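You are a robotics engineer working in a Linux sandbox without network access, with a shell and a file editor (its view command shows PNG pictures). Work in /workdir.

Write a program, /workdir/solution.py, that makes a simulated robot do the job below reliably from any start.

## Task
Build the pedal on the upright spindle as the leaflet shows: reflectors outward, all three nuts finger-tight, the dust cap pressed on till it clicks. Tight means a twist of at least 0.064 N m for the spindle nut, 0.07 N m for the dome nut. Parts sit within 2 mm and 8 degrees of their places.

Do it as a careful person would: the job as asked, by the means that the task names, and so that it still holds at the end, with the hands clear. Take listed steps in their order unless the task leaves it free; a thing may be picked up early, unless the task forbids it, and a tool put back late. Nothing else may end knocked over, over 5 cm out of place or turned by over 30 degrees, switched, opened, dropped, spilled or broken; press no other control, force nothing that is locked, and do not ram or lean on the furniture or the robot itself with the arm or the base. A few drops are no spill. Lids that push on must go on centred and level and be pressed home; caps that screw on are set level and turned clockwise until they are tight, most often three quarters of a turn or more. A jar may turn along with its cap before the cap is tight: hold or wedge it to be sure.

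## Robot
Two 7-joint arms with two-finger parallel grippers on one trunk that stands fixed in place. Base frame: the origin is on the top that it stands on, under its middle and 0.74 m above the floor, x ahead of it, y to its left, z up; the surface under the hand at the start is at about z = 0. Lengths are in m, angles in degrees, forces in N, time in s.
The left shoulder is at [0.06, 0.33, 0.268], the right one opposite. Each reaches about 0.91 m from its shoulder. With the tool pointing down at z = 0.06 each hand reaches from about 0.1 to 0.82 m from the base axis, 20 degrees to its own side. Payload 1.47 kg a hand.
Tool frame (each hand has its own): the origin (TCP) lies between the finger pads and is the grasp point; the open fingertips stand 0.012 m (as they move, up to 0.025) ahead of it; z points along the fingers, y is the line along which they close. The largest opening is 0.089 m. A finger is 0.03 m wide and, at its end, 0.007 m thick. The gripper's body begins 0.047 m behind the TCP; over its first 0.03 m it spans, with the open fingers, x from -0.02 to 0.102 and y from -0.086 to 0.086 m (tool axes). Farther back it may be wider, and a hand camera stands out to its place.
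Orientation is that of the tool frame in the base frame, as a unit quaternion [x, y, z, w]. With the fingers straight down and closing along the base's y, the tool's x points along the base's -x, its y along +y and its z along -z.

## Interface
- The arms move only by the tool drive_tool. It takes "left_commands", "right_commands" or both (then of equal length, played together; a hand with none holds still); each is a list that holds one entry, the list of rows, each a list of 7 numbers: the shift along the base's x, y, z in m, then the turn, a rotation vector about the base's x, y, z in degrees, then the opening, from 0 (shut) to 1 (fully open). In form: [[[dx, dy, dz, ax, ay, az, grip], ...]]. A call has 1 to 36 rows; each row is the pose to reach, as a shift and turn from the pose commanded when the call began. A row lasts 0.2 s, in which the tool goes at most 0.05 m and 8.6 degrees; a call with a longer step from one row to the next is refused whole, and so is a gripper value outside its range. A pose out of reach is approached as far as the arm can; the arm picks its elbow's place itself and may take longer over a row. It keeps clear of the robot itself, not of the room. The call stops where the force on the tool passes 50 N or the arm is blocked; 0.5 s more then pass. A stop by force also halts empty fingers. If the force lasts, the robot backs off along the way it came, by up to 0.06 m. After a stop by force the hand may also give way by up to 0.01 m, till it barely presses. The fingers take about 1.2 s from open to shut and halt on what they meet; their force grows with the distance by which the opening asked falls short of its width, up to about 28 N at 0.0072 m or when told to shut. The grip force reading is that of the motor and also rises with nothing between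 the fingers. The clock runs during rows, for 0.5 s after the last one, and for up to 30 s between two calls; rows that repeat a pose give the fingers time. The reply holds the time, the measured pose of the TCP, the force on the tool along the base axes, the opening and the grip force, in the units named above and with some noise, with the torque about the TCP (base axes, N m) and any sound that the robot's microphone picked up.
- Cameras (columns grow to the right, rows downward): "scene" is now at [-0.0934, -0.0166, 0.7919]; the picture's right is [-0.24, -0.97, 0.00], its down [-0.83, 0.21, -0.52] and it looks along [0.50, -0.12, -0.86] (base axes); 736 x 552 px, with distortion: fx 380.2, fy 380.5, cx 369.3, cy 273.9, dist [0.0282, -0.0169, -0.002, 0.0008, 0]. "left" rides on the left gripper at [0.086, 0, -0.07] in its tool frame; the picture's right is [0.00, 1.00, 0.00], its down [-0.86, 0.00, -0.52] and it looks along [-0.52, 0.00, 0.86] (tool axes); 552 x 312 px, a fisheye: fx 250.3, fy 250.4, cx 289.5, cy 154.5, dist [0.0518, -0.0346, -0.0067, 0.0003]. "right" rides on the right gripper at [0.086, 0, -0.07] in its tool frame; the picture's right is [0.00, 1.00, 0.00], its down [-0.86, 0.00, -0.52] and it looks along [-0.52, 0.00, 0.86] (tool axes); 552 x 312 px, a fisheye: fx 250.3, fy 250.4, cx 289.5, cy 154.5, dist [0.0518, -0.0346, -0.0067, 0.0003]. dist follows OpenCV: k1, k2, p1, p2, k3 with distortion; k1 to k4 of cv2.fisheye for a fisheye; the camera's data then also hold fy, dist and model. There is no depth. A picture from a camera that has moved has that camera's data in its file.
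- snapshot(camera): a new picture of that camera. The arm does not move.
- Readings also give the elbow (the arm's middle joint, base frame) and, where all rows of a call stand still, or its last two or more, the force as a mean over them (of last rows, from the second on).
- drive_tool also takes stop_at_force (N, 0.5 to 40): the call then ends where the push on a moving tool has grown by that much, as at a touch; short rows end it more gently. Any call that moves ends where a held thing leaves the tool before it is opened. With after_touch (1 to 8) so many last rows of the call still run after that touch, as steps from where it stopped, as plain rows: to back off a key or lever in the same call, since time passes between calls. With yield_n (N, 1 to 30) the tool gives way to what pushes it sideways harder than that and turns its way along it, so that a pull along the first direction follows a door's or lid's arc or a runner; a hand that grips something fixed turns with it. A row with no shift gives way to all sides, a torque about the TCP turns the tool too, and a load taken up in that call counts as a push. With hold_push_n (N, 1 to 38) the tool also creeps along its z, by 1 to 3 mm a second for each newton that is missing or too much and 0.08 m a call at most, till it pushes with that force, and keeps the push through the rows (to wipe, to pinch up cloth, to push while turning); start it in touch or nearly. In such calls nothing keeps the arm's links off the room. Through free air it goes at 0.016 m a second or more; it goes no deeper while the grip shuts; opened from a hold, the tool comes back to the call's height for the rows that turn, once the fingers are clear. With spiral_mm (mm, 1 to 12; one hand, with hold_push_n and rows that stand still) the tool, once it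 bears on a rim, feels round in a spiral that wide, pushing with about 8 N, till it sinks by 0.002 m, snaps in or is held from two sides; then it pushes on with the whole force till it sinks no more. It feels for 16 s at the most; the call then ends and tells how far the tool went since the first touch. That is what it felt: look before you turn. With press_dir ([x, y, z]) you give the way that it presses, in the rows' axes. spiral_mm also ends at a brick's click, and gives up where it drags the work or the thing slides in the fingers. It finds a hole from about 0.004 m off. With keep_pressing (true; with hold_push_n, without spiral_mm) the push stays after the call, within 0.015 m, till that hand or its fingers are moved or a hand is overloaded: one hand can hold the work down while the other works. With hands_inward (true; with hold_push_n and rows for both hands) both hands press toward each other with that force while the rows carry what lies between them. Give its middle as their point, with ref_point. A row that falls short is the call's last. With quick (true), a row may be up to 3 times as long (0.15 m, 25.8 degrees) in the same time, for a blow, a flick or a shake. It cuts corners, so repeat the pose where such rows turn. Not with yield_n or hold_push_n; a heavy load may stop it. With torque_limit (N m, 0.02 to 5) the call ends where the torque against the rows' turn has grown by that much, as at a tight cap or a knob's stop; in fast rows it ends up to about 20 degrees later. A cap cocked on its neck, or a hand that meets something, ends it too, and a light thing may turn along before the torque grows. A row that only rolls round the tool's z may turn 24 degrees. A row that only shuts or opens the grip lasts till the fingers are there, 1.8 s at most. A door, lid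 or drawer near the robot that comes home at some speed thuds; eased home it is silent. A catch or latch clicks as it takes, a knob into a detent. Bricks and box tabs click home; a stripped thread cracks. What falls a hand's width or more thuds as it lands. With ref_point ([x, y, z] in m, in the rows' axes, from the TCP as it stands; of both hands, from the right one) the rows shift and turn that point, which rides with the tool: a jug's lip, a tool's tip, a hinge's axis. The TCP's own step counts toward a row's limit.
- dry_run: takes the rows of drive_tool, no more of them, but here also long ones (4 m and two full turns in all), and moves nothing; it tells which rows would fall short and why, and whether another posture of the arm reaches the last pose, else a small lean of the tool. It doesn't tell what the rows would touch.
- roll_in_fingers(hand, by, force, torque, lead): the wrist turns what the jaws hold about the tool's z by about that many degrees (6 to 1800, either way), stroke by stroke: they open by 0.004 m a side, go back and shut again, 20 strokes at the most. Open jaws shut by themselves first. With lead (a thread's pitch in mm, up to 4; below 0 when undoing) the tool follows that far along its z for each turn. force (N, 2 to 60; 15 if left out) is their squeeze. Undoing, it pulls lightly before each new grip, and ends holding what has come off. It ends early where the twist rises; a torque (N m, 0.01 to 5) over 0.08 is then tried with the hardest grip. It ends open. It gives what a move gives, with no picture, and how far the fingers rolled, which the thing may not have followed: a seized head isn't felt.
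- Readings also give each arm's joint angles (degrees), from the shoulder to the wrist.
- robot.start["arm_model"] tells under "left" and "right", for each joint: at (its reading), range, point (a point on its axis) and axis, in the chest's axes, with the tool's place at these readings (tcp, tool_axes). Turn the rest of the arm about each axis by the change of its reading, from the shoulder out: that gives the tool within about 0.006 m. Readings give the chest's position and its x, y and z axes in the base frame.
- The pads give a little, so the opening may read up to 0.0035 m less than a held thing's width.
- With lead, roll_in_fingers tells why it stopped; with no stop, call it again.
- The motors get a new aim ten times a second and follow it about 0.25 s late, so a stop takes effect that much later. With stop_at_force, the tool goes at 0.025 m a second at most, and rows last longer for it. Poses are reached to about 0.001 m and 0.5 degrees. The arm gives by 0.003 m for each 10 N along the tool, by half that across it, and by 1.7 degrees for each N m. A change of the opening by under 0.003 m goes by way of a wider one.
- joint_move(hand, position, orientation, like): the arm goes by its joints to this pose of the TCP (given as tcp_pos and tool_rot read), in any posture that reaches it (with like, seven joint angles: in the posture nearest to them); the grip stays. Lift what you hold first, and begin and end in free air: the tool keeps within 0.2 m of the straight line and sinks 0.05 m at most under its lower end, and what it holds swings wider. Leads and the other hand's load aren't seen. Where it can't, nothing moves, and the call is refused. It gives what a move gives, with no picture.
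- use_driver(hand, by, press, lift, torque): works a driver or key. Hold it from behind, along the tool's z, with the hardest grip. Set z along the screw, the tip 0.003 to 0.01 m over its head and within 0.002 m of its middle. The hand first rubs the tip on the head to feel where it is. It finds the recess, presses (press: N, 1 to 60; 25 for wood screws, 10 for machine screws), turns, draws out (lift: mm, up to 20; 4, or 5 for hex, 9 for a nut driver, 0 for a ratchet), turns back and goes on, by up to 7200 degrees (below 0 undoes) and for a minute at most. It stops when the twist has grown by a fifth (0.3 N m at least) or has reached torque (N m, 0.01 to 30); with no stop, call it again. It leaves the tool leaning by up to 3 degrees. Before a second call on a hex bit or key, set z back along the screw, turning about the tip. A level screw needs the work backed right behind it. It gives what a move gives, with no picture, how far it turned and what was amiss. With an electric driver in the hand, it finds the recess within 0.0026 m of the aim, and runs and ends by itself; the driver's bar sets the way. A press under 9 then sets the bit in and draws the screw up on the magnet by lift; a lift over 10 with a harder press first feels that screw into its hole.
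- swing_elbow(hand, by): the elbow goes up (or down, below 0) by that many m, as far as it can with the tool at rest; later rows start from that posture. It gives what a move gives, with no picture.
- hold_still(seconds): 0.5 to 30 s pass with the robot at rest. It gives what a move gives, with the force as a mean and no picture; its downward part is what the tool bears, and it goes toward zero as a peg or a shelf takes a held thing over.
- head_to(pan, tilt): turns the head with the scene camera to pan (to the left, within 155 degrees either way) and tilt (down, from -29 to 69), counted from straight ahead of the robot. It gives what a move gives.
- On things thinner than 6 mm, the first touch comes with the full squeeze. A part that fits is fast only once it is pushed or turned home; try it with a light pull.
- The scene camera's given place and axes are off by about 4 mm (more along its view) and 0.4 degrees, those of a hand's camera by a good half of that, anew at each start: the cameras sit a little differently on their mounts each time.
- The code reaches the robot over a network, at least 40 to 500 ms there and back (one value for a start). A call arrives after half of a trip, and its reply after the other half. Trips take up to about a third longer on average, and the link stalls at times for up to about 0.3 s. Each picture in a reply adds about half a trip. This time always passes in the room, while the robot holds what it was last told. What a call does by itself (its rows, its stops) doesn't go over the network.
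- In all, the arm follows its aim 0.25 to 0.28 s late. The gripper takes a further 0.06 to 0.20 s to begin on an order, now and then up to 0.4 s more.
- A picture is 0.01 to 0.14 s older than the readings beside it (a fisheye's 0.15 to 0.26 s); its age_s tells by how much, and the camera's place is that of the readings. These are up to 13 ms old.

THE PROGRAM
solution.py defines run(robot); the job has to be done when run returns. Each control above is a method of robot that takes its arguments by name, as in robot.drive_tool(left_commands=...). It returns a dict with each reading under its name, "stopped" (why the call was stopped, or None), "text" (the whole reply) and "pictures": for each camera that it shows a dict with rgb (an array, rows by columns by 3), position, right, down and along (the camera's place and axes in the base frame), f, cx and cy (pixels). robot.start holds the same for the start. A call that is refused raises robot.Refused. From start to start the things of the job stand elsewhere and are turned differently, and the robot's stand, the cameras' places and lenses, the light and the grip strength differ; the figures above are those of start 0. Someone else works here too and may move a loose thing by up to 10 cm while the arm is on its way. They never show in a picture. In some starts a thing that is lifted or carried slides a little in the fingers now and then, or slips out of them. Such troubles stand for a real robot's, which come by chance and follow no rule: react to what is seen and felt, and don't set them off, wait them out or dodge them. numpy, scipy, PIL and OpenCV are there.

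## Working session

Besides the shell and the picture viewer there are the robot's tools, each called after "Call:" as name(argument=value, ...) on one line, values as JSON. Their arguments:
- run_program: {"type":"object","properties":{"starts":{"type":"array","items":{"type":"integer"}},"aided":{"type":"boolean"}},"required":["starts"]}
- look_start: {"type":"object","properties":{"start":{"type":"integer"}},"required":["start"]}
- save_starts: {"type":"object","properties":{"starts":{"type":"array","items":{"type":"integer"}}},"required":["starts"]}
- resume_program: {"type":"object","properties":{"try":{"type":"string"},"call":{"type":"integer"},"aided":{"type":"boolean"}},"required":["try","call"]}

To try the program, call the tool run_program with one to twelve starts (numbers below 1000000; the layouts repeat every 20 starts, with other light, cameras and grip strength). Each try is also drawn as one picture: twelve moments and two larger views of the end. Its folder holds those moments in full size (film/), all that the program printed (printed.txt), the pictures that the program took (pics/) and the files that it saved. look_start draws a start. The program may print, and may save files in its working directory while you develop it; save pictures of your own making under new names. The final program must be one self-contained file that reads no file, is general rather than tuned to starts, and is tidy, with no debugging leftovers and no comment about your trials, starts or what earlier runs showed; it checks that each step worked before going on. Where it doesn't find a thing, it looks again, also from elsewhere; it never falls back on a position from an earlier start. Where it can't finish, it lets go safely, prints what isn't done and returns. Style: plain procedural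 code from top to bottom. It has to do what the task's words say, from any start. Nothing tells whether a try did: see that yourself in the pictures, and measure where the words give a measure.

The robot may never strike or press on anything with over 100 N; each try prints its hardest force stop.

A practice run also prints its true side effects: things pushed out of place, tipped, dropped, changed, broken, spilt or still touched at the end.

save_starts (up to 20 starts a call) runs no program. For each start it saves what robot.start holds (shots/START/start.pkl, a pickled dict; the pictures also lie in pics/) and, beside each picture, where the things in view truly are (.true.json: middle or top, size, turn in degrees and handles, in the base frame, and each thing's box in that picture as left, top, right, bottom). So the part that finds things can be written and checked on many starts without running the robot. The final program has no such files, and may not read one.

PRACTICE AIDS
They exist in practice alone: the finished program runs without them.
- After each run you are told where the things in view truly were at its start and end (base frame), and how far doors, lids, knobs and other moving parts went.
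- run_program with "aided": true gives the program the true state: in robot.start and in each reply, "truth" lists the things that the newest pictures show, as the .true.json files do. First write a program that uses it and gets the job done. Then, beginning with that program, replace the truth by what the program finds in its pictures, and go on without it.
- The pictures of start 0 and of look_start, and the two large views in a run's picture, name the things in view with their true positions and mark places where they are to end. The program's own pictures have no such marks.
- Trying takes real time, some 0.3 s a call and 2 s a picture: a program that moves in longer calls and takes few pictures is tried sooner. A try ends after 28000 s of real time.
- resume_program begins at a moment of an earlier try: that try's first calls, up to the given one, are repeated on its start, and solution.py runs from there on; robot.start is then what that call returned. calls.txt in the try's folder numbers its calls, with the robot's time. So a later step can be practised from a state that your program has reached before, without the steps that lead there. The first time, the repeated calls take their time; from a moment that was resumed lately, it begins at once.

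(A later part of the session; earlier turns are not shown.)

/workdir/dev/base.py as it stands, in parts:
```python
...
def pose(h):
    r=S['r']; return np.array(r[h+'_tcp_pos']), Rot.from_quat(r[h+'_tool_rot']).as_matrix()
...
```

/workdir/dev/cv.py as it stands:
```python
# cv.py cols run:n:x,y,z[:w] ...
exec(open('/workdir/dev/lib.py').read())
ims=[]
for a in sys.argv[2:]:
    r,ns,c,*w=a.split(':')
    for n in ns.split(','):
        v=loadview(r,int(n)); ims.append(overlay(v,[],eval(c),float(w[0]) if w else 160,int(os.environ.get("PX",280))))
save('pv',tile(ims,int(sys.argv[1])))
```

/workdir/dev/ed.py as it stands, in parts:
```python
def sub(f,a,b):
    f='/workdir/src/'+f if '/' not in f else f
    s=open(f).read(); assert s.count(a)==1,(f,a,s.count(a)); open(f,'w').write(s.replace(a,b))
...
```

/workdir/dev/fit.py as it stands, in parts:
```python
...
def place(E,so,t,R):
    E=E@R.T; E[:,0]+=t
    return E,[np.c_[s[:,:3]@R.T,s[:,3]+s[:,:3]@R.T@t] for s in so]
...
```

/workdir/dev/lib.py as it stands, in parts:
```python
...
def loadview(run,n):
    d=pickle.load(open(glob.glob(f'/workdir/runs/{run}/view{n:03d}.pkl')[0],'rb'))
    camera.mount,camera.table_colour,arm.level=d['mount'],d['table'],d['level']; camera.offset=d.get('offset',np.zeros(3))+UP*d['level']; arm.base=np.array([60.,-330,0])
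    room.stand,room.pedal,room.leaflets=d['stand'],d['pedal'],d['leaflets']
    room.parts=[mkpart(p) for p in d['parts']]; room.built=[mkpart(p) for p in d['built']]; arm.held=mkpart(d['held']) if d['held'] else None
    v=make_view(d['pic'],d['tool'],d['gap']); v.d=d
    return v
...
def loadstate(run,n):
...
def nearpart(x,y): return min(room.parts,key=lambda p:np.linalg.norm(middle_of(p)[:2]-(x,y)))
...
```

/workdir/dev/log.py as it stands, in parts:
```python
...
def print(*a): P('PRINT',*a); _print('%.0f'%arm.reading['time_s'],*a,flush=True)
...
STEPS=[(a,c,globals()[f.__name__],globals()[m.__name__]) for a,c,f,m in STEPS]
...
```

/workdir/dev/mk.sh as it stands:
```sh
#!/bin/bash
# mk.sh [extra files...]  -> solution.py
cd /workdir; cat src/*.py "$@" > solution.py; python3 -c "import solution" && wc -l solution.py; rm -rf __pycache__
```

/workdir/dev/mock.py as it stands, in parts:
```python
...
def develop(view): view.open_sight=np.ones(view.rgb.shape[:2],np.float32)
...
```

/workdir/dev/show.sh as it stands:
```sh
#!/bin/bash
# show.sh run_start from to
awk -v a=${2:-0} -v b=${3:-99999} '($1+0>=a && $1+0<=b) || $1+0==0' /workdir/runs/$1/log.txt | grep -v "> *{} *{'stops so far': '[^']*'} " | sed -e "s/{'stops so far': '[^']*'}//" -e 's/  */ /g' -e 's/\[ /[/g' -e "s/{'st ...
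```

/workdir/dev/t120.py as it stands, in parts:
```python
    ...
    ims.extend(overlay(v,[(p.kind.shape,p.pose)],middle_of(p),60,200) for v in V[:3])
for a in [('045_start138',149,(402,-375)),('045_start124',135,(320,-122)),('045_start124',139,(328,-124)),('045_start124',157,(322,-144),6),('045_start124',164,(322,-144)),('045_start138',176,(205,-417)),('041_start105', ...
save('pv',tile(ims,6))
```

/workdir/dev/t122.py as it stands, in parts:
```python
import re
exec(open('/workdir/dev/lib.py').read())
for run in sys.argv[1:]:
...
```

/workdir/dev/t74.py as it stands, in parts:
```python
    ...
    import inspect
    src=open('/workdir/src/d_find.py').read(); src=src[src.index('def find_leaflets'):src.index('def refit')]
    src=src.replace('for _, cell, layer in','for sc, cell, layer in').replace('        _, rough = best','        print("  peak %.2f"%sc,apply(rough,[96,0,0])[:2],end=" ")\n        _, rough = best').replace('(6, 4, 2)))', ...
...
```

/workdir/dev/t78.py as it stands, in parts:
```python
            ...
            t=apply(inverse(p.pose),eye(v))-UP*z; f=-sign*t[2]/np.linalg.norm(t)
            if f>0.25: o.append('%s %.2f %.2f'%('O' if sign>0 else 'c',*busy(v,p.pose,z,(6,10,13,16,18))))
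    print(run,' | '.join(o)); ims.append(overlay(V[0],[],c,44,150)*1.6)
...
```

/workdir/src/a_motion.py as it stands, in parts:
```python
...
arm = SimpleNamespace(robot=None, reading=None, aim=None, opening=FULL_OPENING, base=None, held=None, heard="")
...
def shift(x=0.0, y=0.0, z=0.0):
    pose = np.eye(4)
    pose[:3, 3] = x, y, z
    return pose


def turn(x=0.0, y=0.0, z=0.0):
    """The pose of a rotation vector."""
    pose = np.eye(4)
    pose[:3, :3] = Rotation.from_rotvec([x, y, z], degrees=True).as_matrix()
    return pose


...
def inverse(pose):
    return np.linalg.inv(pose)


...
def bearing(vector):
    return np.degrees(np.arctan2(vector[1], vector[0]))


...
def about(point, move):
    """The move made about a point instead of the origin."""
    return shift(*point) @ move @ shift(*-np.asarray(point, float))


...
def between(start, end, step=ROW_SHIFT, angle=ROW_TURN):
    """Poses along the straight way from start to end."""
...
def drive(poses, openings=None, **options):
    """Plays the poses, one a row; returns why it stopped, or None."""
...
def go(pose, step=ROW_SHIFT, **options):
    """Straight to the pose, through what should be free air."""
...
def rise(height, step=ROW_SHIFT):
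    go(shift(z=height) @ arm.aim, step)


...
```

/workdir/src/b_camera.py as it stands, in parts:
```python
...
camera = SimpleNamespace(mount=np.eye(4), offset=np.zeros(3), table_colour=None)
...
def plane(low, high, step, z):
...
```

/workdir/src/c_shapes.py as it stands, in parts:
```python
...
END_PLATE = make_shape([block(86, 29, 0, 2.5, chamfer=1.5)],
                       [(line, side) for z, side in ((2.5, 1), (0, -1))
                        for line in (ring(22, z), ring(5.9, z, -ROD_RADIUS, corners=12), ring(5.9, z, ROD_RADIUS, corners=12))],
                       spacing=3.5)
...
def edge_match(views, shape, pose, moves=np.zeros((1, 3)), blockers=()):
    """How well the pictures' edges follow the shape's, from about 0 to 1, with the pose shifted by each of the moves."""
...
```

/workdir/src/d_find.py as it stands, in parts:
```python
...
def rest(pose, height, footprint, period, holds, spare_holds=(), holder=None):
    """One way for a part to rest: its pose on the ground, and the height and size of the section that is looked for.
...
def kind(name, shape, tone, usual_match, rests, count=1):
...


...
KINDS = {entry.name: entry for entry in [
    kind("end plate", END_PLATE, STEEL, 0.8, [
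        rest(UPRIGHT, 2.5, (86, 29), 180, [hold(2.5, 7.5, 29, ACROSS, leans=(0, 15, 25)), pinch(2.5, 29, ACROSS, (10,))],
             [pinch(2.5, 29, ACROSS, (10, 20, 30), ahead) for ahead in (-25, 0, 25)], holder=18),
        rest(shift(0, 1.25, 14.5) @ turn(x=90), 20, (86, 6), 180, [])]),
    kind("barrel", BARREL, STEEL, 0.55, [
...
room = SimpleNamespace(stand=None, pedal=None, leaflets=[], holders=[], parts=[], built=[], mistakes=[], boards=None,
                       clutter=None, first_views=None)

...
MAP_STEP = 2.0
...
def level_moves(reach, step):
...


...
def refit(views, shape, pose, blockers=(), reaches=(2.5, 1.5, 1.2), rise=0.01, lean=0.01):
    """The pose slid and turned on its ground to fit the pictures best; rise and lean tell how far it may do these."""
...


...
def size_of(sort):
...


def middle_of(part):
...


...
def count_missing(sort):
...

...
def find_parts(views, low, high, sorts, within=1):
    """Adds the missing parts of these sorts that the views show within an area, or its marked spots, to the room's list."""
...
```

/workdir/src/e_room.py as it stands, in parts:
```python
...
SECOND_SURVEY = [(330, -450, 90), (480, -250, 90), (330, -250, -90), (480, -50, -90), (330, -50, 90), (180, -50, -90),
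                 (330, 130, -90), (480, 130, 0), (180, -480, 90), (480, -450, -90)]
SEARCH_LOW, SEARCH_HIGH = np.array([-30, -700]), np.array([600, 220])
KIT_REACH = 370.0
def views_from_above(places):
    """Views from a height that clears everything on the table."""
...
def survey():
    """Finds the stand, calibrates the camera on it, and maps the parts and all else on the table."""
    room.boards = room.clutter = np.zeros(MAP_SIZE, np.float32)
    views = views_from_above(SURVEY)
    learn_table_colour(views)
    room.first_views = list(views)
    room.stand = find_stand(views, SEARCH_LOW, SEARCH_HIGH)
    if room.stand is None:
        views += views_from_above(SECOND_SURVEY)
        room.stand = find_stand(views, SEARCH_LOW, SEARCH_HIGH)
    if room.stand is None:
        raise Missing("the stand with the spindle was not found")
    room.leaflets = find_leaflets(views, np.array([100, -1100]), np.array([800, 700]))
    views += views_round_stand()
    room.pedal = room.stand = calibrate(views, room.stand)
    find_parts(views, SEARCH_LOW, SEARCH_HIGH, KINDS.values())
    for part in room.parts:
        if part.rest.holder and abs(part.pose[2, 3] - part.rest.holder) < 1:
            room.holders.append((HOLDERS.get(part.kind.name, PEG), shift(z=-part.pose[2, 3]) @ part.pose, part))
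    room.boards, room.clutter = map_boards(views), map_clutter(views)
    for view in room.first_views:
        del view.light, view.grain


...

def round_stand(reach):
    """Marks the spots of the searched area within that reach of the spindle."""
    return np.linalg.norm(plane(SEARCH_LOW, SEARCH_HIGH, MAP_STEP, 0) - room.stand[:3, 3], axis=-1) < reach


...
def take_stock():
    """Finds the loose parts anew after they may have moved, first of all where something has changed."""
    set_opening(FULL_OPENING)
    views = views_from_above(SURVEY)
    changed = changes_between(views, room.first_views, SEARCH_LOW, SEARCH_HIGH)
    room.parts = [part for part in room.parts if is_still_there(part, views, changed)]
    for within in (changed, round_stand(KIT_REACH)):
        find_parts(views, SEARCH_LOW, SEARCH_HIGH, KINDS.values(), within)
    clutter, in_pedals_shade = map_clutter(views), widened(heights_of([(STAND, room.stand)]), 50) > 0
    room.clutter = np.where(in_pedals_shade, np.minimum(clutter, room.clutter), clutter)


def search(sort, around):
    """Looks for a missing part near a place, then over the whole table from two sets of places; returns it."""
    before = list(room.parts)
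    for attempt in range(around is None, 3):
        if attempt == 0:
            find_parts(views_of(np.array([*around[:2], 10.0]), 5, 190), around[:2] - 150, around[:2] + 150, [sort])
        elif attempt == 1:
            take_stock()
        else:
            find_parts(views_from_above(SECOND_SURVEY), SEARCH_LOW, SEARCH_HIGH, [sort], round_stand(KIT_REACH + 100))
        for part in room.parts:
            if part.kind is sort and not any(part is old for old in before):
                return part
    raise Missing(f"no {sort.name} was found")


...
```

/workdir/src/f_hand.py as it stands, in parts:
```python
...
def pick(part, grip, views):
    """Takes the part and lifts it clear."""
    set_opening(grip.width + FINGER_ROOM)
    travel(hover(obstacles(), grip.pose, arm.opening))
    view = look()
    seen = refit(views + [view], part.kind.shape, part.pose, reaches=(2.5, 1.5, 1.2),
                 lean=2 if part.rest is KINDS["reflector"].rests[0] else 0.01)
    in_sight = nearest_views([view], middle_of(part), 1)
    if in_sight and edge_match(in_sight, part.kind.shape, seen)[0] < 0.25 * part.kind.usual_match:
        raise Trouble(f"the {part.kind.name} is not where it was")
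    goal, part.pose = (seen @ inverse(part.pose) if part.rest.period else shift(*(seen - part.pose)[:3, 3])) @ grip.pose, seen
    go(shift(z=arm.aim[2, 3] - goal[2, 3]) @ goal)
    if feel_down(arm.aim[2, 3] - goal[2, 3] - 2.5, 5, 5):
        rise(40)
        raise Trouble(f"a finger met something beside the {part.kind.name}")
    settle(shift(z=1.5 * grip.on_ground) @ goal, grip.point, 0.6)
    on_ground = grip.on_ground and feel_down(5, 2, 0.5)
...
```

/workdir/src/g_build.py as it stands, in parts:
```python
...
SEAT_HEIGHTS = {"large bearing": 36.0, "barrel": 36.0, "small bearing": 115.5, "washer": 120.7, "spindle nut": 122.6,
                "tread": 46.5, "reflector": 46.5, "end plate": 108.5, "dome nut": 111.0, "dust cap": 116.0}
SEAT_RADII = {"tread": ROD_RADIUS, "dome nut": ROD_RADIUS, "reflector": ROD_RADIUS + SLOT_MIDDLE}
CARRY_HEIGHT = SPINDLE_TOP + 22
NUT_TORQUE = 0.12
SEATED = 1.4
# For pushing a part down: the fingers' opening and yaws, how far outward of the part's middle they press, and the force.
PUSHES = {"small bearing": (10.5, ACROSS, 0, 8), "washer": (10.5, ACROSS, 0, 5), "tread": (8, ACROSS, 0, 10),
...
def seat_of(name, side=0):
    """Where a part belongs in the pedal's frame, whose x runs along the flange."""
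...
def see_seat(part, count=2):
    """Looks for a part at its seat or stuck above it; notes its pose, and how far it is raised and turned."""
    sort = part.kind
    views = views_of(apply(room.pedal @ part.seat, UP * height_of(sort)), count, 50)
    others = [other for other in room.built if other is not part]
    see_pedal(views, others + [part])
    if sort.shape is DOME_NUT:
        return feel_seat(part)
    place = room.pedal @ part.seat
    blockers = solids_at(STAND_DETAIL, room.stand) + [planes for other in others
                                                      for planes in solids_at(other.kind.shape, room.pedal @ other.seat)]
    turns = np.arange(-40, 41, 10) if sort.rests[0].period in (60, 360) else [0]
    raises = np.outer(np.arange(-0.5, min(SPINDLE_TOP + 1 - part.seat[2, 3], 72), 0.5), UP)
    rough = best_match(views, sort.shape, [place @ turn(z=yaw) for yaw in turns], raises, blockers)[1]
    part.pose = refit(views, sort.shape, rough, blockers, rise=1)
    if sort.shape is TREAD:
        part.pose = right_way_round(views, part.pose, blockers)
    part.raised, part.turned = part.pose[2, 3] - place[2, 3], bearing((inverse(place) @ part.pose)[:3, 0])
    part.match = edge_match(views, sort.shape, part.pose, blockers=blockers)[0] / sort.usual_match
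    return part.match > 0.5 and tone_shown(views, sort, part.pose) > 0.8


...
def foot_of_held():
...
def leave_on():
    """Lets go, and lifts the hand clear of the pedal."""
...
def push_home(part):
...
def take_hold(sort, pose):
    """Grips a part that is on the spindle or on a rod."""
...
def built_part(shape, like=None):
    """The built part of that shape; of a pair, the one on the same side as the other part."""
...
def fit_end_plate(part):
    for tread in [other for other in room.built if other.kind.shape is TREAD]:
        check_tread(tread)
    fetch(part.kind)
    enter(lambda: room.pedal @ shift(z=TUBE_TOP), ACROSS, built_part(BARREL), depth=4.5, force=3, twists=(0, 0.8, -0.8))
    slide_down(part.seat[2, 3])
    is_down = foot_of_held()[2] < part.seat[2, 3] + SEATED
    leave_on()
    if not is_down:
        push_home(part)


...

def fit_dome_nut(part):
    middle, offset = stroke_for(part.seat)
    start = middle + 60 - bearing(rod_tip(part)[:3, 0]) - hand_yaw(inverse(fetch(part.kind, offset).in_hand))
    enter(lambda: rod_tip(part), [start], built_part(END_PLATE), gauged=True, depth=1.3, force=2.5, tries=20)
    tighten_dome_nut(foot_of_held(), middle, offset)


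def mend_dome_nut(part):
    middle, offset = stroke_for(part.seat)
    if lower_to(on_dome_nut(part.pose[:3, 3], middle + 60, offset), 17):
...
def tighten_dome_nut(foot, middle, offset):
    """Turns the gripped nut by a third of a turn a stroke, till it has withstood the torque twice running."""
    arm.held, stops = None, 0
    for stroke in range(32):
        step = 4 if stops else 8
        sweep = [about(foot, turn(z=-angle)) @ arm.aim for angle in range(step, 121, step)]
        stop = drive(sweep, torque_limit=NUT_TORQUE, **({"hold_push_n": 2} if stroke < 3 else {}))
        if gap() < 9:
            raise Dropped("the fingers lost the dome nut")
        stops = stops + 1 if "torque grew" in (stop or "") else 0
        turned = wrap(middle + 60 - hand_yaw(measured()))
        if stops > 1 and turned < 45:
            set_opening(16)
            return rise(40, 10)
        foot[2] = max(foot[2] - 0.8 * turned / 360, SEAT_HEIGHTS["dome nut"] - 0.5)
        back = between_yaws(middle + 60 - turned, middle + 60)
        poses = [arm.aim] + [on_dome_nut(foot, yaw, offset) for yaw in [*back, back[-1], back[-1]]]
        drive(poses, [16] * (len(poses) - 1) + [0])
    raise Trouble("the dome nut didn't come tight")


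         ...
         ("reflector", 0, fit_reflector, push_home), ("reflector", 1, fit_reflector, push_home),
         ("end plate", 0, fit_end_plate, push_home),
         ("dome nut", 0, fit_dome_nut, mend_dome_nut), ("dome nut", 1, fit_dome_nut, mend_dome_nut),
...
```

```bash
cd /workdir; dev/show.sh 046_start207 1520 1720 150 | grep -v "swing_el\|ELBOW\|grip None"; echo; dev/show.sh 046_start212 1480 2860 150 | grep -v "swing_el\|ELBOW\|grip None\|PRINT\|push\|free_hand" | cut -c1-130
```

```text
1522.9 in [-0.6 -0.4 -7.2] foot [297.8 -129.9 112.3] 
1525.0 slid foot [297.5 -129.7 108.3] 
1538.2 seat view 150 end plate THERE pedal -88.4 [-0.3 -0.7] match 0.84 tone 1.60 raised -1.1 turned -0.2 off [0.1 -0.1] 
1538.2 fit_dome_nut
1560.1 close dome nut views 152 n 3 [472. -384.2 6.5] yaw 15 tilt 0 match 0.93 
1560.1 grip yaw -180 lean -0 point [12. 0. 18.6] roll -8 clear [2, 5]
1566.8 TROUBLE the dome nut is not where it was
1566.8 PRINT Trying again: the dome nut is not where it was.
1609.6 close dome nut views 156 n 6 [472. -384.4 6.5] yaw 12 tilt 0 match 1.02 
1609.6 grip yaw -183 lean 15 point [0. 0. 18.6] roll -3 clear [2, 1]
1616.8 TROUBLE the dome nut is not where it was
1616.8 PRINT Trying again: the dome nut is not where it was.
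1637.1 close dome nut views 163 n 3 [471.8 -384.5 6.5] yaw 17 tilt 0 match 0.95 
1637.1 grip yaw -88 lean 0 point [0. 0. 18.6] roll -98 clear [3, 2]
1655.3 shut gap 11.4 z 28.5 28.0
1659.2 held view 167 0.35 d [-0.1 -0.1 -0.1] rot [0. -0. -0.1] foot [474. -385.4 176.1] 
1659.2 picked gap 11.4 lean [0. -0.] foot [474. -385.4 176.1] 
1659.2 put_down 0.0
1667.3 held view 168 0.28 d [0. -0. 0.] rot [0. 0. -0.1] foot [137.9 -108.6 21.7] 
1671.7 > f2.5 row 6 z 29.6 side [0.3 -0.3] F [0.7, -0.7, 0.3] T [0.02, -0.01, -0.01] gap 11.4 foot [136.1 -108.3 1.2] 
1690.0 close dome nut views 169 n 3 [136.3 -107.7 6.5] yaw 45 tilt 0 match 1.11 
1690.0 grip yaw -165 lean -0 point [8. 0. 21.4] roll 38 clear [6, 6]
1702.2 shut gap 10.9 z 27.8 27.7
1705.6 held view 173 0.33 d [-0.1 -0. -0. ] rot [0. 0. -0.] foot [135.9 -107.7 20.7] 
1705.6 picked gap 10.9 lean [0. -0.] foot [135.9 -107.7 20.7] 
1712.3 held view 174 0.46 d [-0.2 0.1 -0.2] rot [-0. 0. 0.1] foot [297.8 -158. 153.2] 
1715.1 held view 175 0.44 d [-0. 0.1 -0.1] rot [-0. 0. 0.2] foot [299.5 -158.3 124.5] 

1483.7 close dome nut views 164 n 6 [194.4 -207.1 6.5] yaw 40 tilt 0 match 0.78 
1483.7 grip yaw -170 lean 0 point [-8. 0. 21.4] roll 43 clear [6, 6]
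1496.8 shut gap 11.0 z 26.3 27.9
1500.0 held view 171 0.24 d [0.1 0. -0.8] rot [-0. 0.1 0.1] foot [194.5 -207.1 41.1] 
1500.0 picked gap 11.0 lean [-0. -0.] foot [194.5 -207.1 41.1] 
1502.7 > {} row 8 (right hand): the held thing left the tool; the commanded pose is now the measured o z 79.6 side [36.5 18.2] F [
1502.7 TROUBLE the dome nut slipped out of the fingers
1505.0 take_stock
1580.1 mount [-3.3 -0.2 -0.9] offset [0.1 -0.8 -0.2] stand [348. -179.9 0. ] yaw 0.0 leaflets 3 real 990 cpu 57
1580.1 dust cap 194 -139 1.09 ; dome nut 252 -190 0.78 L; dome nut 375 -158 0.52 L
1607.1 close dome nut views 187 n 3 [249.6 -190.3 6.5] yaw 34 tilt 0 match 1.08 
1622.6 close dome nut views 190 n 3 [375.5 -157.1 5.5] yaw -102 L tilt 0 match 0.63 
1646.6 seat view 193 dome nut ABSENT pedal 89.3 [-0.1 0.2] match 0.00 tone 1.26 raised -6.0 turned 0.0 off [0. 0.] 
1674.9 seat view 195 dome nut ABSENT pedal 89.1 [0.2 -0.5] match 0.00 tone 1.26 raised -6.3 turned 0.0 off [0. 0.] 
1674.9 fit_dome_nut
1691.4 close dome nut views 199 n 3 [249.7 -190.7 6.5] yaw 36 tilt 0 match 1.12 
1691.4 grip yaw -54 lean 0 point [-8. 0. 21.4] roll -96 clear [6, 6]
1703.9 shut gap 11.2 z 27.4 28.1
1707.1 held view 203 0.36 d [-0.1 0. -0.1] rot [0. 0. -0.] foot [249.9 -190. 19.4] 
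1707.1 picked gap 11.2 lean [-0. -0.] foot [249.9 -190. 19.4] 
1710.7 held view 204 0.46 d [-0.1 0. -0.1] rot [-0. 0. 0.] foot [349.3 -152.3 152.6] 
1713.3 held view 205 0.36 d [-0.1 -0. -0.1] rot [0. 0. -0.] foot [348.8 -151.7 125.5] 
1718.9 > f2.5 row 12 z 145.1 side [0.2 0.3] F [-1.2, -0.1, 0.6] T [0.0, -0.03, -0.03] gap 11.2 foot [350.6 -148.1 118. ] 
1718.9 hangs lower by 0.6
1723.2 > f2.5 row 12 z 142.3 side [0.1 0. ] F [0.0, 0.5, 0.3] T [0.0, 0.01, -0.02] gap 11.2 foot [348.8 -151.3 114.6] 
1723.2 in [0.2 0.1 -2.9] foot [348.8 -151.3 114.6] 
1790.7 stroke 8 F [0.1, 1.7, -0.1] T [0.06, -0.02, 0.02] gap 10.9 | barrel 
1867.2 stroke 16 F [0.8, 1.0, 3.1] T [0.07, -0.04, -0.01] gap 10.9 | barrel 
1892.8 > {'torque_limit': 0.12} row 4 (right hand): the torque grew by the amount asked; the commanded pose is now the mea z 138.1
1892.8 stroke 19 F [1.0, 0.8, 0.1] T [0.04, -0.02, 0.01] gap 11.0 | barrel 
1897.8 > {'torque_limit': 0.12} row 8 (right hand): the torque grew by the amount asked; the commanded pose is now the mea z 137.9
1897.8 stroke 20 F [-0.7, 0.9, -0.2] T [0.01, 0.07, 0.0] gap 11.2 | barrel 
1922.0 seat view 206 dome nut THERE pedal 82.4 [-0.4 0.4] match 0.00 tone 1.26 raised -1.1 turned 0.0 off [-0. 0.] 
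1922.0 fit_dome_nut
1938.4 close dome nut views 208 n 3 [375.2 -159.5 5.5] yaw -178 L tilt 0 match 0.63 
1938.4 drag
1938.4 TROUBLE the hand can't get at the dome nut
1942.6 take_stock
2016.7 mount [-3.3 -0.2 -0.9] offset [0.1 -0.8 -0.2] stand [348. -179.9 0. ] yaw 0.0 leaflets 3 real 1329 cpu 73
2016.7 dust cap 194 -139 1.09 ; dome nut 378 -199 0.54 L
2045.0 close dome nut views 226 n 0 NOT THERE [378.8 -199.6 5.5] yaw -163 L tilt 0 match 0.54 
2070.4 seat view 229 dome nut ABSENT pedal 82.5 [-0.7 0.5] match 0.00 tone 1.26 raised -6.4 turned 0.0 off [0. 0.] 
2105.2 seat view 231 dome nut ABSENT pedal 82.4 [-0.4 0.8] match 0.00 tone 1.26 raised -6.2 turned 0.0 off [0. 0.] 
2105.2 fit_dome_nut
2105.2 search
2105.2 take_stock
2179.3 mount [-3.3 -0.2 -0.9] offset [0.1 -0.8 -0.2] stand [348. -179.9 0. ] yaw 0.0 leaflets 3 real 1410 cpu 84
2179.3 dust cap 194 -139 1.09 ; dome nut 376 -159 0.58 L
2206.4 close dome nut views 250 n 0 NOT THERE [376.3 -159.1 5.5] yaw -15 L tilt 0 match 0.58 
2206.4 search
2228.1 take_stock
2311.7 mount [-3.3 -0.2 -0.9] offset [0.1 -0.8 -0.2] stand [348. -179.9 0. ] yaw 0.0 leaflets 3 real 1478 cpu 99
2311.7 dust cap 194 -139 1.09 ; dome nut 377 -159 0.55 
2338.1 close dome nut views 273 n 0 NOT THERE [377.6 -159.9 6.5] yaw 50 tilt 0 match 0.55 
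2338.1 search
2361.3 take_stock
2442.9 mount [-3.3 -0.2 -0.9] offset [0.1 -0.8 -0.2] stand [348. -179.9 0. ] yaw 0.0 leaflets 3 real 1552 cpu 111
2442.9 dust cap 194 -139 1.09 ; dome nut 296 46 0.60 L
2473.9 close dome nut views 296 n 3 [285. 49.2 33. ] yaw -84 L tilt 9 match 0.68 
2473.9 drag
2473.9 TROUBLE the hand can't get at the dome nut
2478.4 take_stock
2549.4 mount [-3.3 -0.2 -0.9] offset [0.1 -0.8 -0.2] stand [348. -179.9 0. ] yaw 0.0 leaflets 3 real 1607 cpu 122
2549.4 dust cap 194 -139 1.09 ; dome nut 321 -191 0.60 L
2580.2 close dome nut views 314 n 3 [319.1 -194.6 11.5] yaw 8 L tilt 0 match 0.64 
2602.7 seat view 317 dome nut ABSENT pedal 82.2 [-0.4 0.7] match 0.00 tone 1.26 raised -6.1 turned 0.0 off [0. 0.] 
2636.2 seat view 319 dome nut ABSENT pedal 82.5 [-0.3 0.9] match 0.00 tone 1.26 raised -6.3 turned 0.0 off [0. 0.] 
2636.2 fit_dome_nut
2674.7 close dome nut views 323 n 6 [317.6 -206.5 31.8] yaw 94 L tilt 34 match 0.65 
2674.7 grip yaw -7 lean -11 point [-12. 0. 21.4] roll -157 clear [3, 6]
2685.4 TROUBLE the dome nut is not where it was
2717.3 close dome nut views 333 n 0 NOT THERE [317.6 -206.5 31.8] yaw 94 L tilt 34 match 0.65 
2717.3 search
2763.2 close dome nut views 341 n 3 [193.9 -206.3 6.5] yaw 47 tilt 0 match 1.04 
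2763.2 dry: row 20 (row 20: joint 4, 7 at its end (1 is at the shoulder); short by 0.023 m and 0.0 degrees; another posture of the
2763.2 grip yaw 77 lean 0 point [8. 0. 21.4] roll 145 clear [6, 6]
2778.7 TROUBLE a finger met something beside the dome nut
2796.7 close dome nut views 345 n 3 [194.2 -206.3 6.5] yaw 42 tilt 0 match 0.88 
2796.7 grip yaw 12 lean 0 point [8. 0. 21.4] roll -133 clear [6, 4]
2816.3 shut gap 11.0 z 27.3 27.4
2819.9 held view 349 0.45 d [-0.1 0. -0.1] rot [-0. 0. 0.] foot [192.2 -206. 127.1] 
2819.9 picked gap 11.0 lean [0. -0.] foot [192.2 -206. 127.1] 
2825.7 held view 350 0.38 d [-0.2 0.1 -0.1] rot [-0. 0. 0.1] foot [344.9 -207.8 152.6] 
2828.3 held view 351 0.49 d [-0.1 0.1 -0.1] rot [-0. 0. 0.1] foot [344.7 -207.1 125.6] 
2833.5 > f2.5 row 11 z 144.8 side [-0.1 -0.2] F [-0.5, -0.1, 0.7] T [0.01, 0.02, -0.01] gap 11.1 foot [346.5 -203.9 117.9] 
2833.5 hangs lower by 0.3
2837.0 > f2.5 row 8 z 144.2 side [0.4 0. ] F [0.0, -0.8, -0.1] T [0.02, 0.02, -0.02] gap 11.1 foot [345.1 -207. 117. ] 
2841.1 > f2.5 row 11 z 142.2 side [-0.4 -0.2] F [0.3, -2.0, 0.5] T [0.01, 0.02, -0.03] gap 11.1 foot [344.6 -207.5 114.9] 
2841.1 in [0.7 0.2 -2.7] foot [344.6 -207.5 114.9] 
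```

```bash
cd /workdir; export OMP_NUM_THREADS=1; dev/show.sh 046_start202 964 1640 140 | grep -v "swing_el\|ELBOW\|grip\|shut\|picked" | awk '/> f[345] row/{n++; if(n%4!=1) next} {print}' | head -50; PX=250 python3 dev/cv.py 4 046_start207:155,162,166:472,-384,6:70 046_start212:344:194,-206,6:70
```

```text
 964.7 > f4 row 3 z 117.8 side [-0.2 -0.1] F [0.6, -6.0, 0.8] T [-0.26, 0.01, -0.02] gap 24.1 foot [297.8 -257.8 49.1] 
 964.7 TROUBLE the tread finds no way on
 964.7 PRINT Trying again: the tread finds no way on.
 964.7 free_hand
 969.5 put_down
 973.6 held view 102 0.63 d [0.1 0.2 0.1] rot [-0.2 0. 0.5] foot [405.3 -223.8 22. ] 
 978.4 > f2.5 row 11 z 68.9 side [0.3 -0.5] F [0.4, -0.7, -0.4] T [-0.01, 0.04, 0.03] gap 24.1 foot [402.5 -226.4 0.2] 
 980.8 fit_tread
 990.4 close tread views 103 n 3 [402.9 -225.5 31. ] yaw -90 tilt 0 match 1.12 
1004.9 held view 107 0.61 d [-0.4 0.4 -0.1] rot [-0.3 -0.2 0.3] foot [402.1 -225.7 20.9] 
1009.0 held view 108 0.56 d [-0.3 -0. -0.1] rot [-0. -0.2 -0. ] foot [298.6 -257.5 150.9] 
1011.2 held view 109 0.58 d [0.2 0.1 -0.1] rot [-0.1 0.2 0.2] foot [299.2 -257.9 126.2] 
1025.6 > f3 row 8 z 183.4 side [-0.1 -0.1] F [0.0, 0.0, 0.3] T [-0.01, 0.03, -0.05] gap 23.9 foot [298.4 -257.2 117.8] 
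1036.8 held view 110 0.57 d [0.2 0.3 -0.1] rot [-0.1 0.3 0.4] foot [298.1 -257.6 119. ] 
1039.3 > f3 row 9 z 183.6 side [-0.1 -0.1] F [0.8, -0.4, -0.3] T [0.0, 0.03, -0.03] gap 23.9 foot [298. -257.7 118.1] 
1051.0 > f3 row 8 z 183.5 side [2.2 -1.1] F [-0.2, 1.0, 0.0] T [0.0, 0.04, -0.01] gap 23.9 foot [299.9 -256.4 118. ] 
1062.8 held view 111 0.57 d [0.1 -0.1 -0.1] rot [0.1 0.2 -0.2] foot [298.5 -257.9 119.8] 
1065.1 > f3 row 7 z 183.6 side [-0.1 -0.3] F [0.5, -0.2, 0.2] T [-0.01, 0.01, -0.01] gap 23.9 foot [298.3 -258.3 118.2] 
1076.5 > f3 row 5 z 183.6 side [-0.1 1.2] F [0.0, -0.9, 0.3] T [0.0, 0.04, -0.02] gap 23.9 foot [298. -256. 118.2] 
1086.9 held view 112 0.56 d [-0.1 -0.4 -0.1] rot [0.1 -0. -0.5] foot [298.5 -257.2 119.2] 
1089.1 > f3 row 7 z 183.4 side [0.5 -0.9] F [0.4, 0.2, -0.7] T [-0.02, 0.03, -0.01] gap 23.9 foot [299. -258.1 118. ] 
1100.1 > f3 row 6 z 183.4 side [0.7 0.5] F [-0.3, -0.7, 0.1] T [-0.01, 0.03, 0.0] gap 23.9 foot [298.2 -256.3 118. ] 
1109.9 held view 113 0.57 d [-0. 0.2 -0.1] rot [-0. 0.1 0.2] foot [298. -257.7 119.4] 
1112.5 > f3 row 9 z 183.5 side [1.3 0.3] F [0.4, 0.6, 0.4] T [0.02, -0.01, -0.02] gap 23.9 foot [299.3 -257.4 118.3] 
1120.3 TROUBLE the tread finds no way on
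1131.5 seat view 114 barrel THERE pedal 84.7 [-0.4 0.7] match 1.07 tone 1.51 raised 0.6 turned -0.3 off [-0.2 -0.1] 
1137.1 held view 117 0.47 d [0.1 -0.4 0.1] rot [0.3 0.1 -0.4] foot [295.6 -261.1 151.5] 
1139.2 held view 118 0.53 d [0. -0.1 -0. ] rot [0.1 0. -0.1] foot [294.4 -258.6 125.8] 
1145.5 in [0.2 -0. -5.1] foot [294.9 -258.1 112.4] 
1146.7 > f5 row 3 z 176.7 side [0.3 0.5] F [0.6, -0.1, 0.2] T [-0.01, 0.0, -0.02] gap 23.9 foot [295.2 -257.6 111.4] 
1163.2 > f5 row 8 z 177.0 side [-0.2 0.2] F [-0.5, 0.2, 1.0] T [-0.01, -0.02, 0.01] gap 23.9 foot [294.6 -258.3 111.7] 
1180.8 > f5 row 6 z 176.9 side [-0.1 0.1] F [-0.6, -0.8, 1.3] T [-0.02, 0.03, 0.02] gap 23.9 foot [295.2 -258.5 111.6] 
1198.2 > f5 row 7 z 177.0 side [1. -0.2] F [0.0, 0.9, 0.4] T [0.01, 0.01, 0.03] gap 23.9 foot [293.8 -258.6 111.7] 
1219.8 slid foot [294.7 -258.1 48.4] 
1222.2 > f4 row 4 z 114.4 side [0.7 0.7] F [-0.5, 0.1, -0.7] T [0.04, -0.01, 0.01] gap 23.9 foot [295. -257.3 49.1] 
1234.8 > f4 row 6 z 115.6 side [-0.5 0.6] F [0.8, -0.5, 0.0] T [0.06, 0.0, -0.03] gap 23.9 foot [295.1 -257.6 50.3] 
1242.1 held view 119 0.47 d [0.1 0.1 0. ] rot [-0. 0. 0.2] foot [294.6 -258.2 51.1] 
1244.0 hangs lower by 1.6
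1247.1 > f4 row 8 z 115.7 side [0.5 -0.1] F [-0.3, 0.4, 0.4] T [0.09, 0.01, 0.02] gap 23.9 foot [294.2 -258.4 48.7] 
1250.2 TROUBLE the tread finds no way on
1250.2 PRINT Trying again: the tread finds no way on.
1250.2 free_hand
1255.0 put_down
1259.2 held view 120 0.54 d [0. 0.2 -0.1] rot [-0. 0.1 0.2] foot [402.4 -224. 20.4] 
1262.6 > f2.5 row 5 z 67.7 side [0. 0.] F [0.5, 0.1, 0.7] T [-0.01, 0.0, 0.01] gap 23.9 foot [399.8 -226.5 0.8] 
1265.4 fit_tread
1274.9 close tread views 121 n 3 [400.1 -228.2 31. ] yaw -90 tilt 0 match 1.12 
1288.4 held view 125 0.66 d [-0.3 -0.1 -0.2] rot [0.1 -0.1 -0.1] foot [400.2 -228.3 19.7] 
1291.4 held view 126 0.60 d [0.1 -0.2 -0. ] rot [0.1 0.1 -0.1] foot [296.7 -258.5 157.1] 
1293.8 held view 127 0.54 d [0.2 0.2 0.1] rot [-0.1 0.1 0.2] foot [293.3 -259.9 123.2] 
```

View /workdir/pics/pv.png

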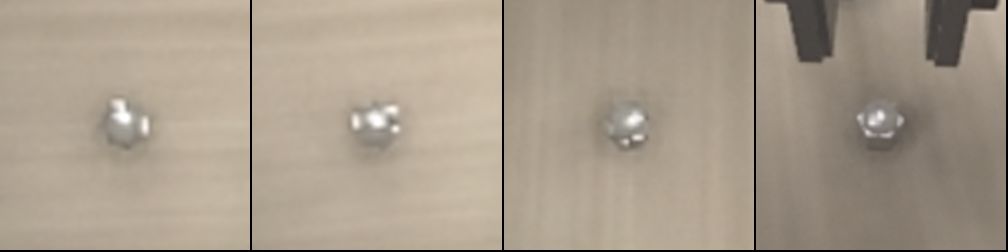

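```bash
cd /workdir; export OMP_NUM_THREADS=1 OPENBLAS_NUM_THREADS=1; sed -n 140,168p src/a_motion.py; sed -n 228,262p src/a_motion.py; grep -n "round_stand(" src/*.py; cat > /tmp/e.py <<'E'
exec(open('/workdir/dev/ed.py').read())
sub('g_build.py','"dome nut": 111.0','"dome nut": 110.0')
sub('g_build.py','SEAT_HEIGHTS["dome nut"] - 0.5)','SEAT_HEIGHTS["dome nut"] + 0.5)')
sub('g_build.py','''NUT_TORQUE = 0.12
''','''NUT_TORQUE = 0.12
DOME_NUT_TURNS = 5.75
''')
sub('g_build.py','''    part.pose = refit(views, sort.shape, rough, blockers, rise=1)
''','''    part.pose = refit(views, sort.shape, rough, blockers, rise=1, lean=2 if sort.shape is END_PLATE else 0.01)
''')
sub('g_build.py','''    part.raised, part.turned = part.pose[2, 3] - place[2, 3], bearing((inverse(place) @ part.pose)[:3, 0])
''','''    part.raised, part.turned = part.pose[2, 3] - place[2, 3], bearing((inverse(place) @ part.pose)[:3, 0])
    if sort.shape is END_PLATE:
        part.raised += abs(part.pose[2, 0]) * size_of(sort) / 2
''')
sub('g_build.py','''    """Looks for a part at its seat or stuck above it; notes its pose, and how far it is raised and turned."""
''','''    """Looks for a part at its seat or stuck above it; notes its pose, and how far it is raised and turned.

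    For the end plate, its higher end counts.
    """
''')
sub('g_build.py','''    is_down = foot_of_held()[2] < part.seat[2, 3] + SEATED
    leave_on()
    if not is_down:
        push_home(part)
''','''    rub_plate_down()


def mend_end_plate(part):
    take_hold(part.kind, part.pose)
    go(about(part.pose[:3, 3], turn(z=-part.turned)) @ arm.aim)
    rub_plate_down()
    if part.raised > 4:
        push_home(part)


def rub_plate_down():
    """Leads the gripped plate to and fro under a light push, so that it can't stay hanging on a rod, and lets go."""
    along, across = room.pedal[:2, :2].T
    phases = np.radians(np.arange(0, 1081, 36))
    moves = [shift(*0.8 * np.sin(4 * phase / 3) * along + 1.8 * np.sin(phase) * across) for phase in phases]
    drive([arm.aim] * 4 + [move @ arm.aim for move in moves], hold_push_n=6, press_dir=[0, 0, -1])
    leave_on()
''')
sub('g_build.py','fit_end_plate, push_home)','fit_end_plate, mend_end_plate)')
sub('g_build.py','''def fit_dome_nut(part):
''','''def fit_dome_nut(part):
    """One that comes tight after too few turns bears on a plate that isn't quite down."""
''')
sub('g_build.py','''    tighten_dome_nut(foot_of_held(), middle, offset)


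def mend_dome_nut(part):
''','''    if tighten_dome_nut(foot_of_held(), middle, offset) < DOME_NUT_TURNS and see_seat(part):
        mend_dome_nut(part)


def mend_dome_nut(part):
    if part.raised < 3:
        take_hold(KINDS["end plate"], room.pedal @ seat_of("end plate"))
        rub_plate_down()
''')
sub('g_build.py','''till it has withstood the torque twice running."""
    arm.held, stops = None, 0
''','''till it has withstood the torque twice running.

    Returns the number of turns.
    """
    arm.held, stops, turns = None, 0, 0.0
''')
sub('g_build.py','''        if stops > 1 and turned < 45:
            set_opening(16)
            return rise(40, 10)
''','''        turns += turned / 360
        if stops > 1 and turned < 45:
            set_opening(16)
            rise(40, 10)
            return turns
''')
sub('f_hand.py','''edge_match(in_sight, part.kind.shape, seen)[0] < 0.25''','''edge_match(in_sight, part.kind.shape, seen, level_moves(1, 1)).max() < 0.25''')
sub('e_room.py','''def round_stand(reach):
    """Marks the spots of the searched area within that reach of the spindle."""
    return np.linalg.norm(plane(SEARCH_LOW, SEARCH_HIGH, MAP_STEP, 0) - room.stand[:3, 3], axis=-1) < reach
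''','''def spots_near(point, reach):
    """Marks the spots of the searched area within that reach of the point."""
    return np.linalg.norm(plane(SEARCH_LOW, SEARCH_HIGH, MAP_STEP, point[2]) - point, axis=-1) < reach
''')
sub('e_room.py','''first of all where something has changed."""''','''first of all where something has changed or they began."""''')
sub('e_room.py','''    for within in (changed, round_stand(KIT_REACH)):
        find_parts(views, SEARCH_LOW, SEARCH_HIGH, KINDS.values(), within)
''','''    first_places = [spots_near(middle, 20) for sort, middle in room.first_places if count_missing(sort)]
    for within in (np.any([changed, *first_places], 0), spots_near(room.stand[:3, 3], KIT_REACH)):
        find_parts(views, SEARCH_LOW, SEARCH_HIGH, KINDS.values(), within)
''')
sub('e_room.py','''            find_parts(views_from_above(SECOND_SURVEY), SEARCH_LOW, SEARCH_HIGH, [sort], round_stand(KIT_REACH + 100))
''','''            find_parts(views_from_above(SECOND_SURVEY), SEARCH_LOW, SEARCH_HIGH, [sort],
                       spots_near(room.stand[:3, 3], KIT_REACH + 100))
''')
sub('e_room.py','''    for part in room.parts:
        if part.rest.holder and''','''    room.first_places = [(part.kind, middle_of(part)) for part in room.parts]
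    for part in room.parts:
        if part.rest.holder and''')
sub('d_find.py','clutter=None, first_views=None)','clutter=None, first_views=None, first_places=[])')
E
python3 /tmp/e.py
cat > dev/t123.py <<'E'
import re
exec(open('/workdir/dev/lib.py').read())
o=''
for f in sorted(glob.glob('/workdir/runs/04[156]_start*/log.txt')):
    run=f.split('/')[-2]
    m=re.search(r'seat view (\d+) end plate',open(f).read()); n=int(m[1]); V=[loadview(run,j) for j in (n,n+1)]; views_of=lambda *a:V
    p=SimpleNamespace(kind=KINDS['end plate'],seat=seat_of('end plate')); r=see_seat(p); o+=' %s:%s%.1f'%(run[-3:],'' if r else 'ABSENT',p.raised)
print(o)
E
cat > dev/t124.py <<'E'
exec(open('/workdir/dev/lib.py').read())
for run,n,xy in [('046_start207',155,(472,-384)),('046_start207',162,(472,-384)),('046_start207',166,(472,-384)),('045_start124',134,(320,-122)),('045_start124',138,(328,-124)),('045_start138',148,(402,-375)),('045_start138',152,(416,-399)),('046_start212',329,(317,-206))]:
    V=[loadview(run,j) for j in range(n-3,n+1)]; p=nearpart(*xy); seen=refit(V,p.kind.shape,p.pose)
    print(run,n,middle_of(p),'%.2f %.2f'%(edge_match(V[-1:],p.kind.shape,seen)[0]/.32,edge_match(V[-1:],p.kind.shape,seen,level_moves(1,1)).max()/.32))
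run='046_start212'
F=[loadview(run,j) for j in range(15)]; V=[loadview(run,j) for j in range(172,187)]
for v in F: v.pose=shift(*-camera.offset)@v.pose; develop(v)
loadstate(run,172); room.first_views=F; room.first_places=[(KINDS['dome nut'],np.array([194,-207,6.5])),(KINDS['dome nut'],np.array([250,-190,6.5]))]
set_opening=lambda *a:0; views_from_above=lambda *a:V; take_stock(); print([(p.kind.name,middle_of(p),round(p.match,2)) for p in room.parts])
E
python3 dev/t123.py & python3 dev/t124.py; wait
```

```text
def rows_for(start, poses, openings):
    """The robot's rows for the poses; their rotation vectors grow on past half a turn."""
    rows, spin = [], np.zeros(3)
    for pose, opening in zip(poses, openings):
        short = turn_between(start, pose)
        long = short * (1 - 360 / max(np.linalg.norm(short), 1e-6))
        spin = long if np.linalg.norm(spin) > 90 and long @ spin > 0 else short
        rows.append([*(pose - start)[:3, 3] / 1000, *spin, np.clip(opening / FULL_OPENING, 0, 1)])
    return np.array(rows).tolist()


def check_grip():
    part = arm.held
    if part and (gap() < max(part.gap - 2.5, 0.4 * part.gap, part.grip.opening + 0.8)
                 or "left the tool" in (arm.reading["stopped"] or "")):
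        arm.held = None
        raise Dropped(f"the {part.kind.name} slipped out of the fingers")


def nearest_on(path, pose):
    """The pose, moved onto the nearest point of a path of poses."""
    points = np.array([step[:3, 3] for step in path])
    ways = np.diff(points, axis=0)
    parts = (((pose[:3, 3] - points[:-1]) * ways).sum(1) / ((ways ** 2).sum(1) + 1e-9)).clip(0, 1)
    misses = points[:-1] + ways * parts[:, None] - pose[:3, 3]
    miss = min(misses, key=np.linalg.norm)
    return shift(*miss) @ pose if np.linalg.norm(miss) < 2.5 else pose

def feel_down(depth, force=4.0, step=4.0):
    """Lowers the hand by at most that depth; tells whether it touched something."""
    return drive(between(arm.aim, shift(z=-depth) @ arm.aim, step), stop_at_force=force) is not None


def press(force, rows):
    """Pushes down with that force, as far as it goes."""
    drive([arm.aim] * rows, hold_push_n=force, press_dir=[0, 0, -1])


def ease_off(height):
    """Rises after a push, which leaves the aim deeper than the hand."""
    drive([shift(z=z) @ arm.aim for z in [*np.arange(1.5, min(height, 9), 1.5), *np.arange(9, height, 10), height]])


def unwind():
    """Takes the hand far from everything, where the arm goes into its usual posture by its joints; returns the way back."""
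    low, outward = arm.aim, bearing(arm.aim[:3, 3] - arm.base)
    above = shift(z=max(0.0, FREE_HEIGHT - low[2, 3])) @ low
    go(above)
    go(shift(*arm.base + 330 * heading(outward) + 400 * UP - low[:3, 3]) @ low)
    usual = [outward, -15, 0, 120, 0, 70, arm.reading["right_joint angles"][6]]
    with suppress(Trouble):
        arm.reading = ask("joint_move", hand="right", position=(arm.aim[:3, 3] / 1000).tolist(),
                          orientation=Rotation.from_matrix(arm.aim[:3, :3]).as_quat().tolist(), like=list(map(float, usual)))
    return [above, low]


def tidy_posture():
    """Brings the elbow back over the arm and unwinds the shoulder; both stray as the hand moves about."""
    elbow = np.array(arm.reading["right_elbow"]) * 1000 - arm.base
    if abs(arm.reading["right_joint angles"][2]) > 80:
        for pose in unwind():
            go(pose)
    elif abs(elbow @ heading(bearing(arm.aim[:3, 3] - arm.base) + 90)) > 120:
src/e_room.py:210:def views_round_stand():
src/e_room.py:237:    views += views_round_stand()
src/e_room.py:276:def round_stand(reach):
src/e_room.py:295:    for within in (changed, round_stand(KIT_REACH)):
src/e_room.py:310:            find_parts(views_from_above(SECOND_SURVEY), SEARCH_LOW, SEARCH_HIGH, [sort], round_stand(KIT_REACH + 100))
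 104:2.1 105:-0.2 106:-0.2 107:0.0 108:-0.6 109:-0.6 110:-1.0 111:-0.5 112:-0.3 113:-0.9 124:-0.6 125:0.1 129:-0.0 130:-0.8 131:-0.3 133:-0.5 134:-0.3 137:-0.8 138:-0.6 139:-1.1 200:-0.3 201:0.1 202:-0.1 203:-0.5 204:-0.5 207:-0.9 212:-0.2 215:2.5 216:2.2 218:-0.6
046_start207 155 [ 471.95 -384.24    6.54] 0.17 0.58
046_start207 162 [ 471.97 -384.42    6.54] 0.15 0.36
046_start207 166 [ 471.79 -384.54    6.54] 0.66 0.89
045_start124 134 [ 319.86 -122.61    6.54] -0.22 -0.12
045_start124 138 [ 328.8  -124.65   43.46] 0.18 0.22
045_start138 148 [ 401.76 -375.08    6.54] 0.01 0.02
045_start138 152 [ 416.18 -399.78   45.6 ] -0.01 0.06
046_start212 329 [ 317.61 -206.48   31.83] -0.13 0.03
[('dust cap', array([ 194.89, -139.83,    9.75]), 1), ('dome nut', array([ 252.37, -190.41,    5.5 ]), 1), ('dome nut', array([ 194.59, -205.64,    6.54]), np.float64(0.79))]
```

```bash
cd /workdir; export OMP_NUM_THREADS=1 OPENBLAS_NUM_THREADS=1; grep -n "STEPS\|mend_" dev/log.py | cut -c1-250; cat > dev/exp.py <<'E'

def hang(part, k):
    take_hold(part.kind, room.pedal @ part.seat)
    a = arm.aim; c = room.stand[:3, 3]; s = (-1) ** k
    up = shift(z=4) @ a; tw = shift(*room.pedal[:3, 1] * 1.0 * (k % 3 - 1)) @ about(c, turn(z=5 * s)) @ up
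    go(up, 1); drive(between(up, tw, 1, 1)); go(shift(z=-1.2) @ arm.aim, 1); leave_on(); see_seat(part)
    print('hung %.1f' % part.raised)
_fit_nut = fit_dome_nut
_done = []
def exp_nut(part):
    plate = built_part(END_PLATE)
    if not _done:
        _done.append(1)
        k0 = int(abs(room.stand[1, 3]) / 50 + room.stand[0, 3] / 50)
        print('first %.1f' % plate.raised)
        for k in range(k0, k0 + 3):
            hang(plate, k)
            if plate.raised > 1.4:
                mend_end_plate(plate); see_seat(plate); print('mended %.1f' % plate.raised)
        for k in range(k0 + 3, k0 + 6):
            if plate.raised < 1.4: hang(plate, k)
    _fit_nut(part)
STEPS[:] = [s for s in STEPS if s[0] in ("large bearing", "barrel", "small bearing", "tread", "end plate")] + [("dome nut", 0, exp_nut, mend_dome_nut)]
is_latched = lambda: True
_tn = tighten_dome_nut
def tighten_dome_nut(*a):
    r = _tn(*a); print('turns %.2f' % r); return r
E
dev/mk.sh dev/log.py; python3 dev/mock.py | tail -5;  dev/mk.sh dev/log.py dev/exp.py; python3 dev/mock.py | tail -14
```

```text
90:for n in [n for n in globals() if n.startswith(('fit_','mend_'))]: wrapf(n)
91:STEPS=[(a,c,globals()[f.__name__],globals()[m.__name__]) for a,c,f,m in STEPS]
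2561 solution.py
1402 Trying again: the pedal doesn't stay square to the stand.
1455 Trying again: the pedal doesn't stay square to the stand.
1458 Not done: dust cap, because the dust cap could not be fitted.
1461 END real 17 cpu 17 elbow 0.40
1461 calls 1461
2588 solution.py
525 first 0.0
544 hung 0.0
563 hung 0.0
582 hung 0.0
601 hung 0.0
620 hung 0.0
639 hung 0.0
733 turns 6.73
799 Trying again: the pedal doesn't stay square to the stand.
852 The pedal is built.
854 END real 9 cpu 9 elbow 0.40
854 calls 854
```

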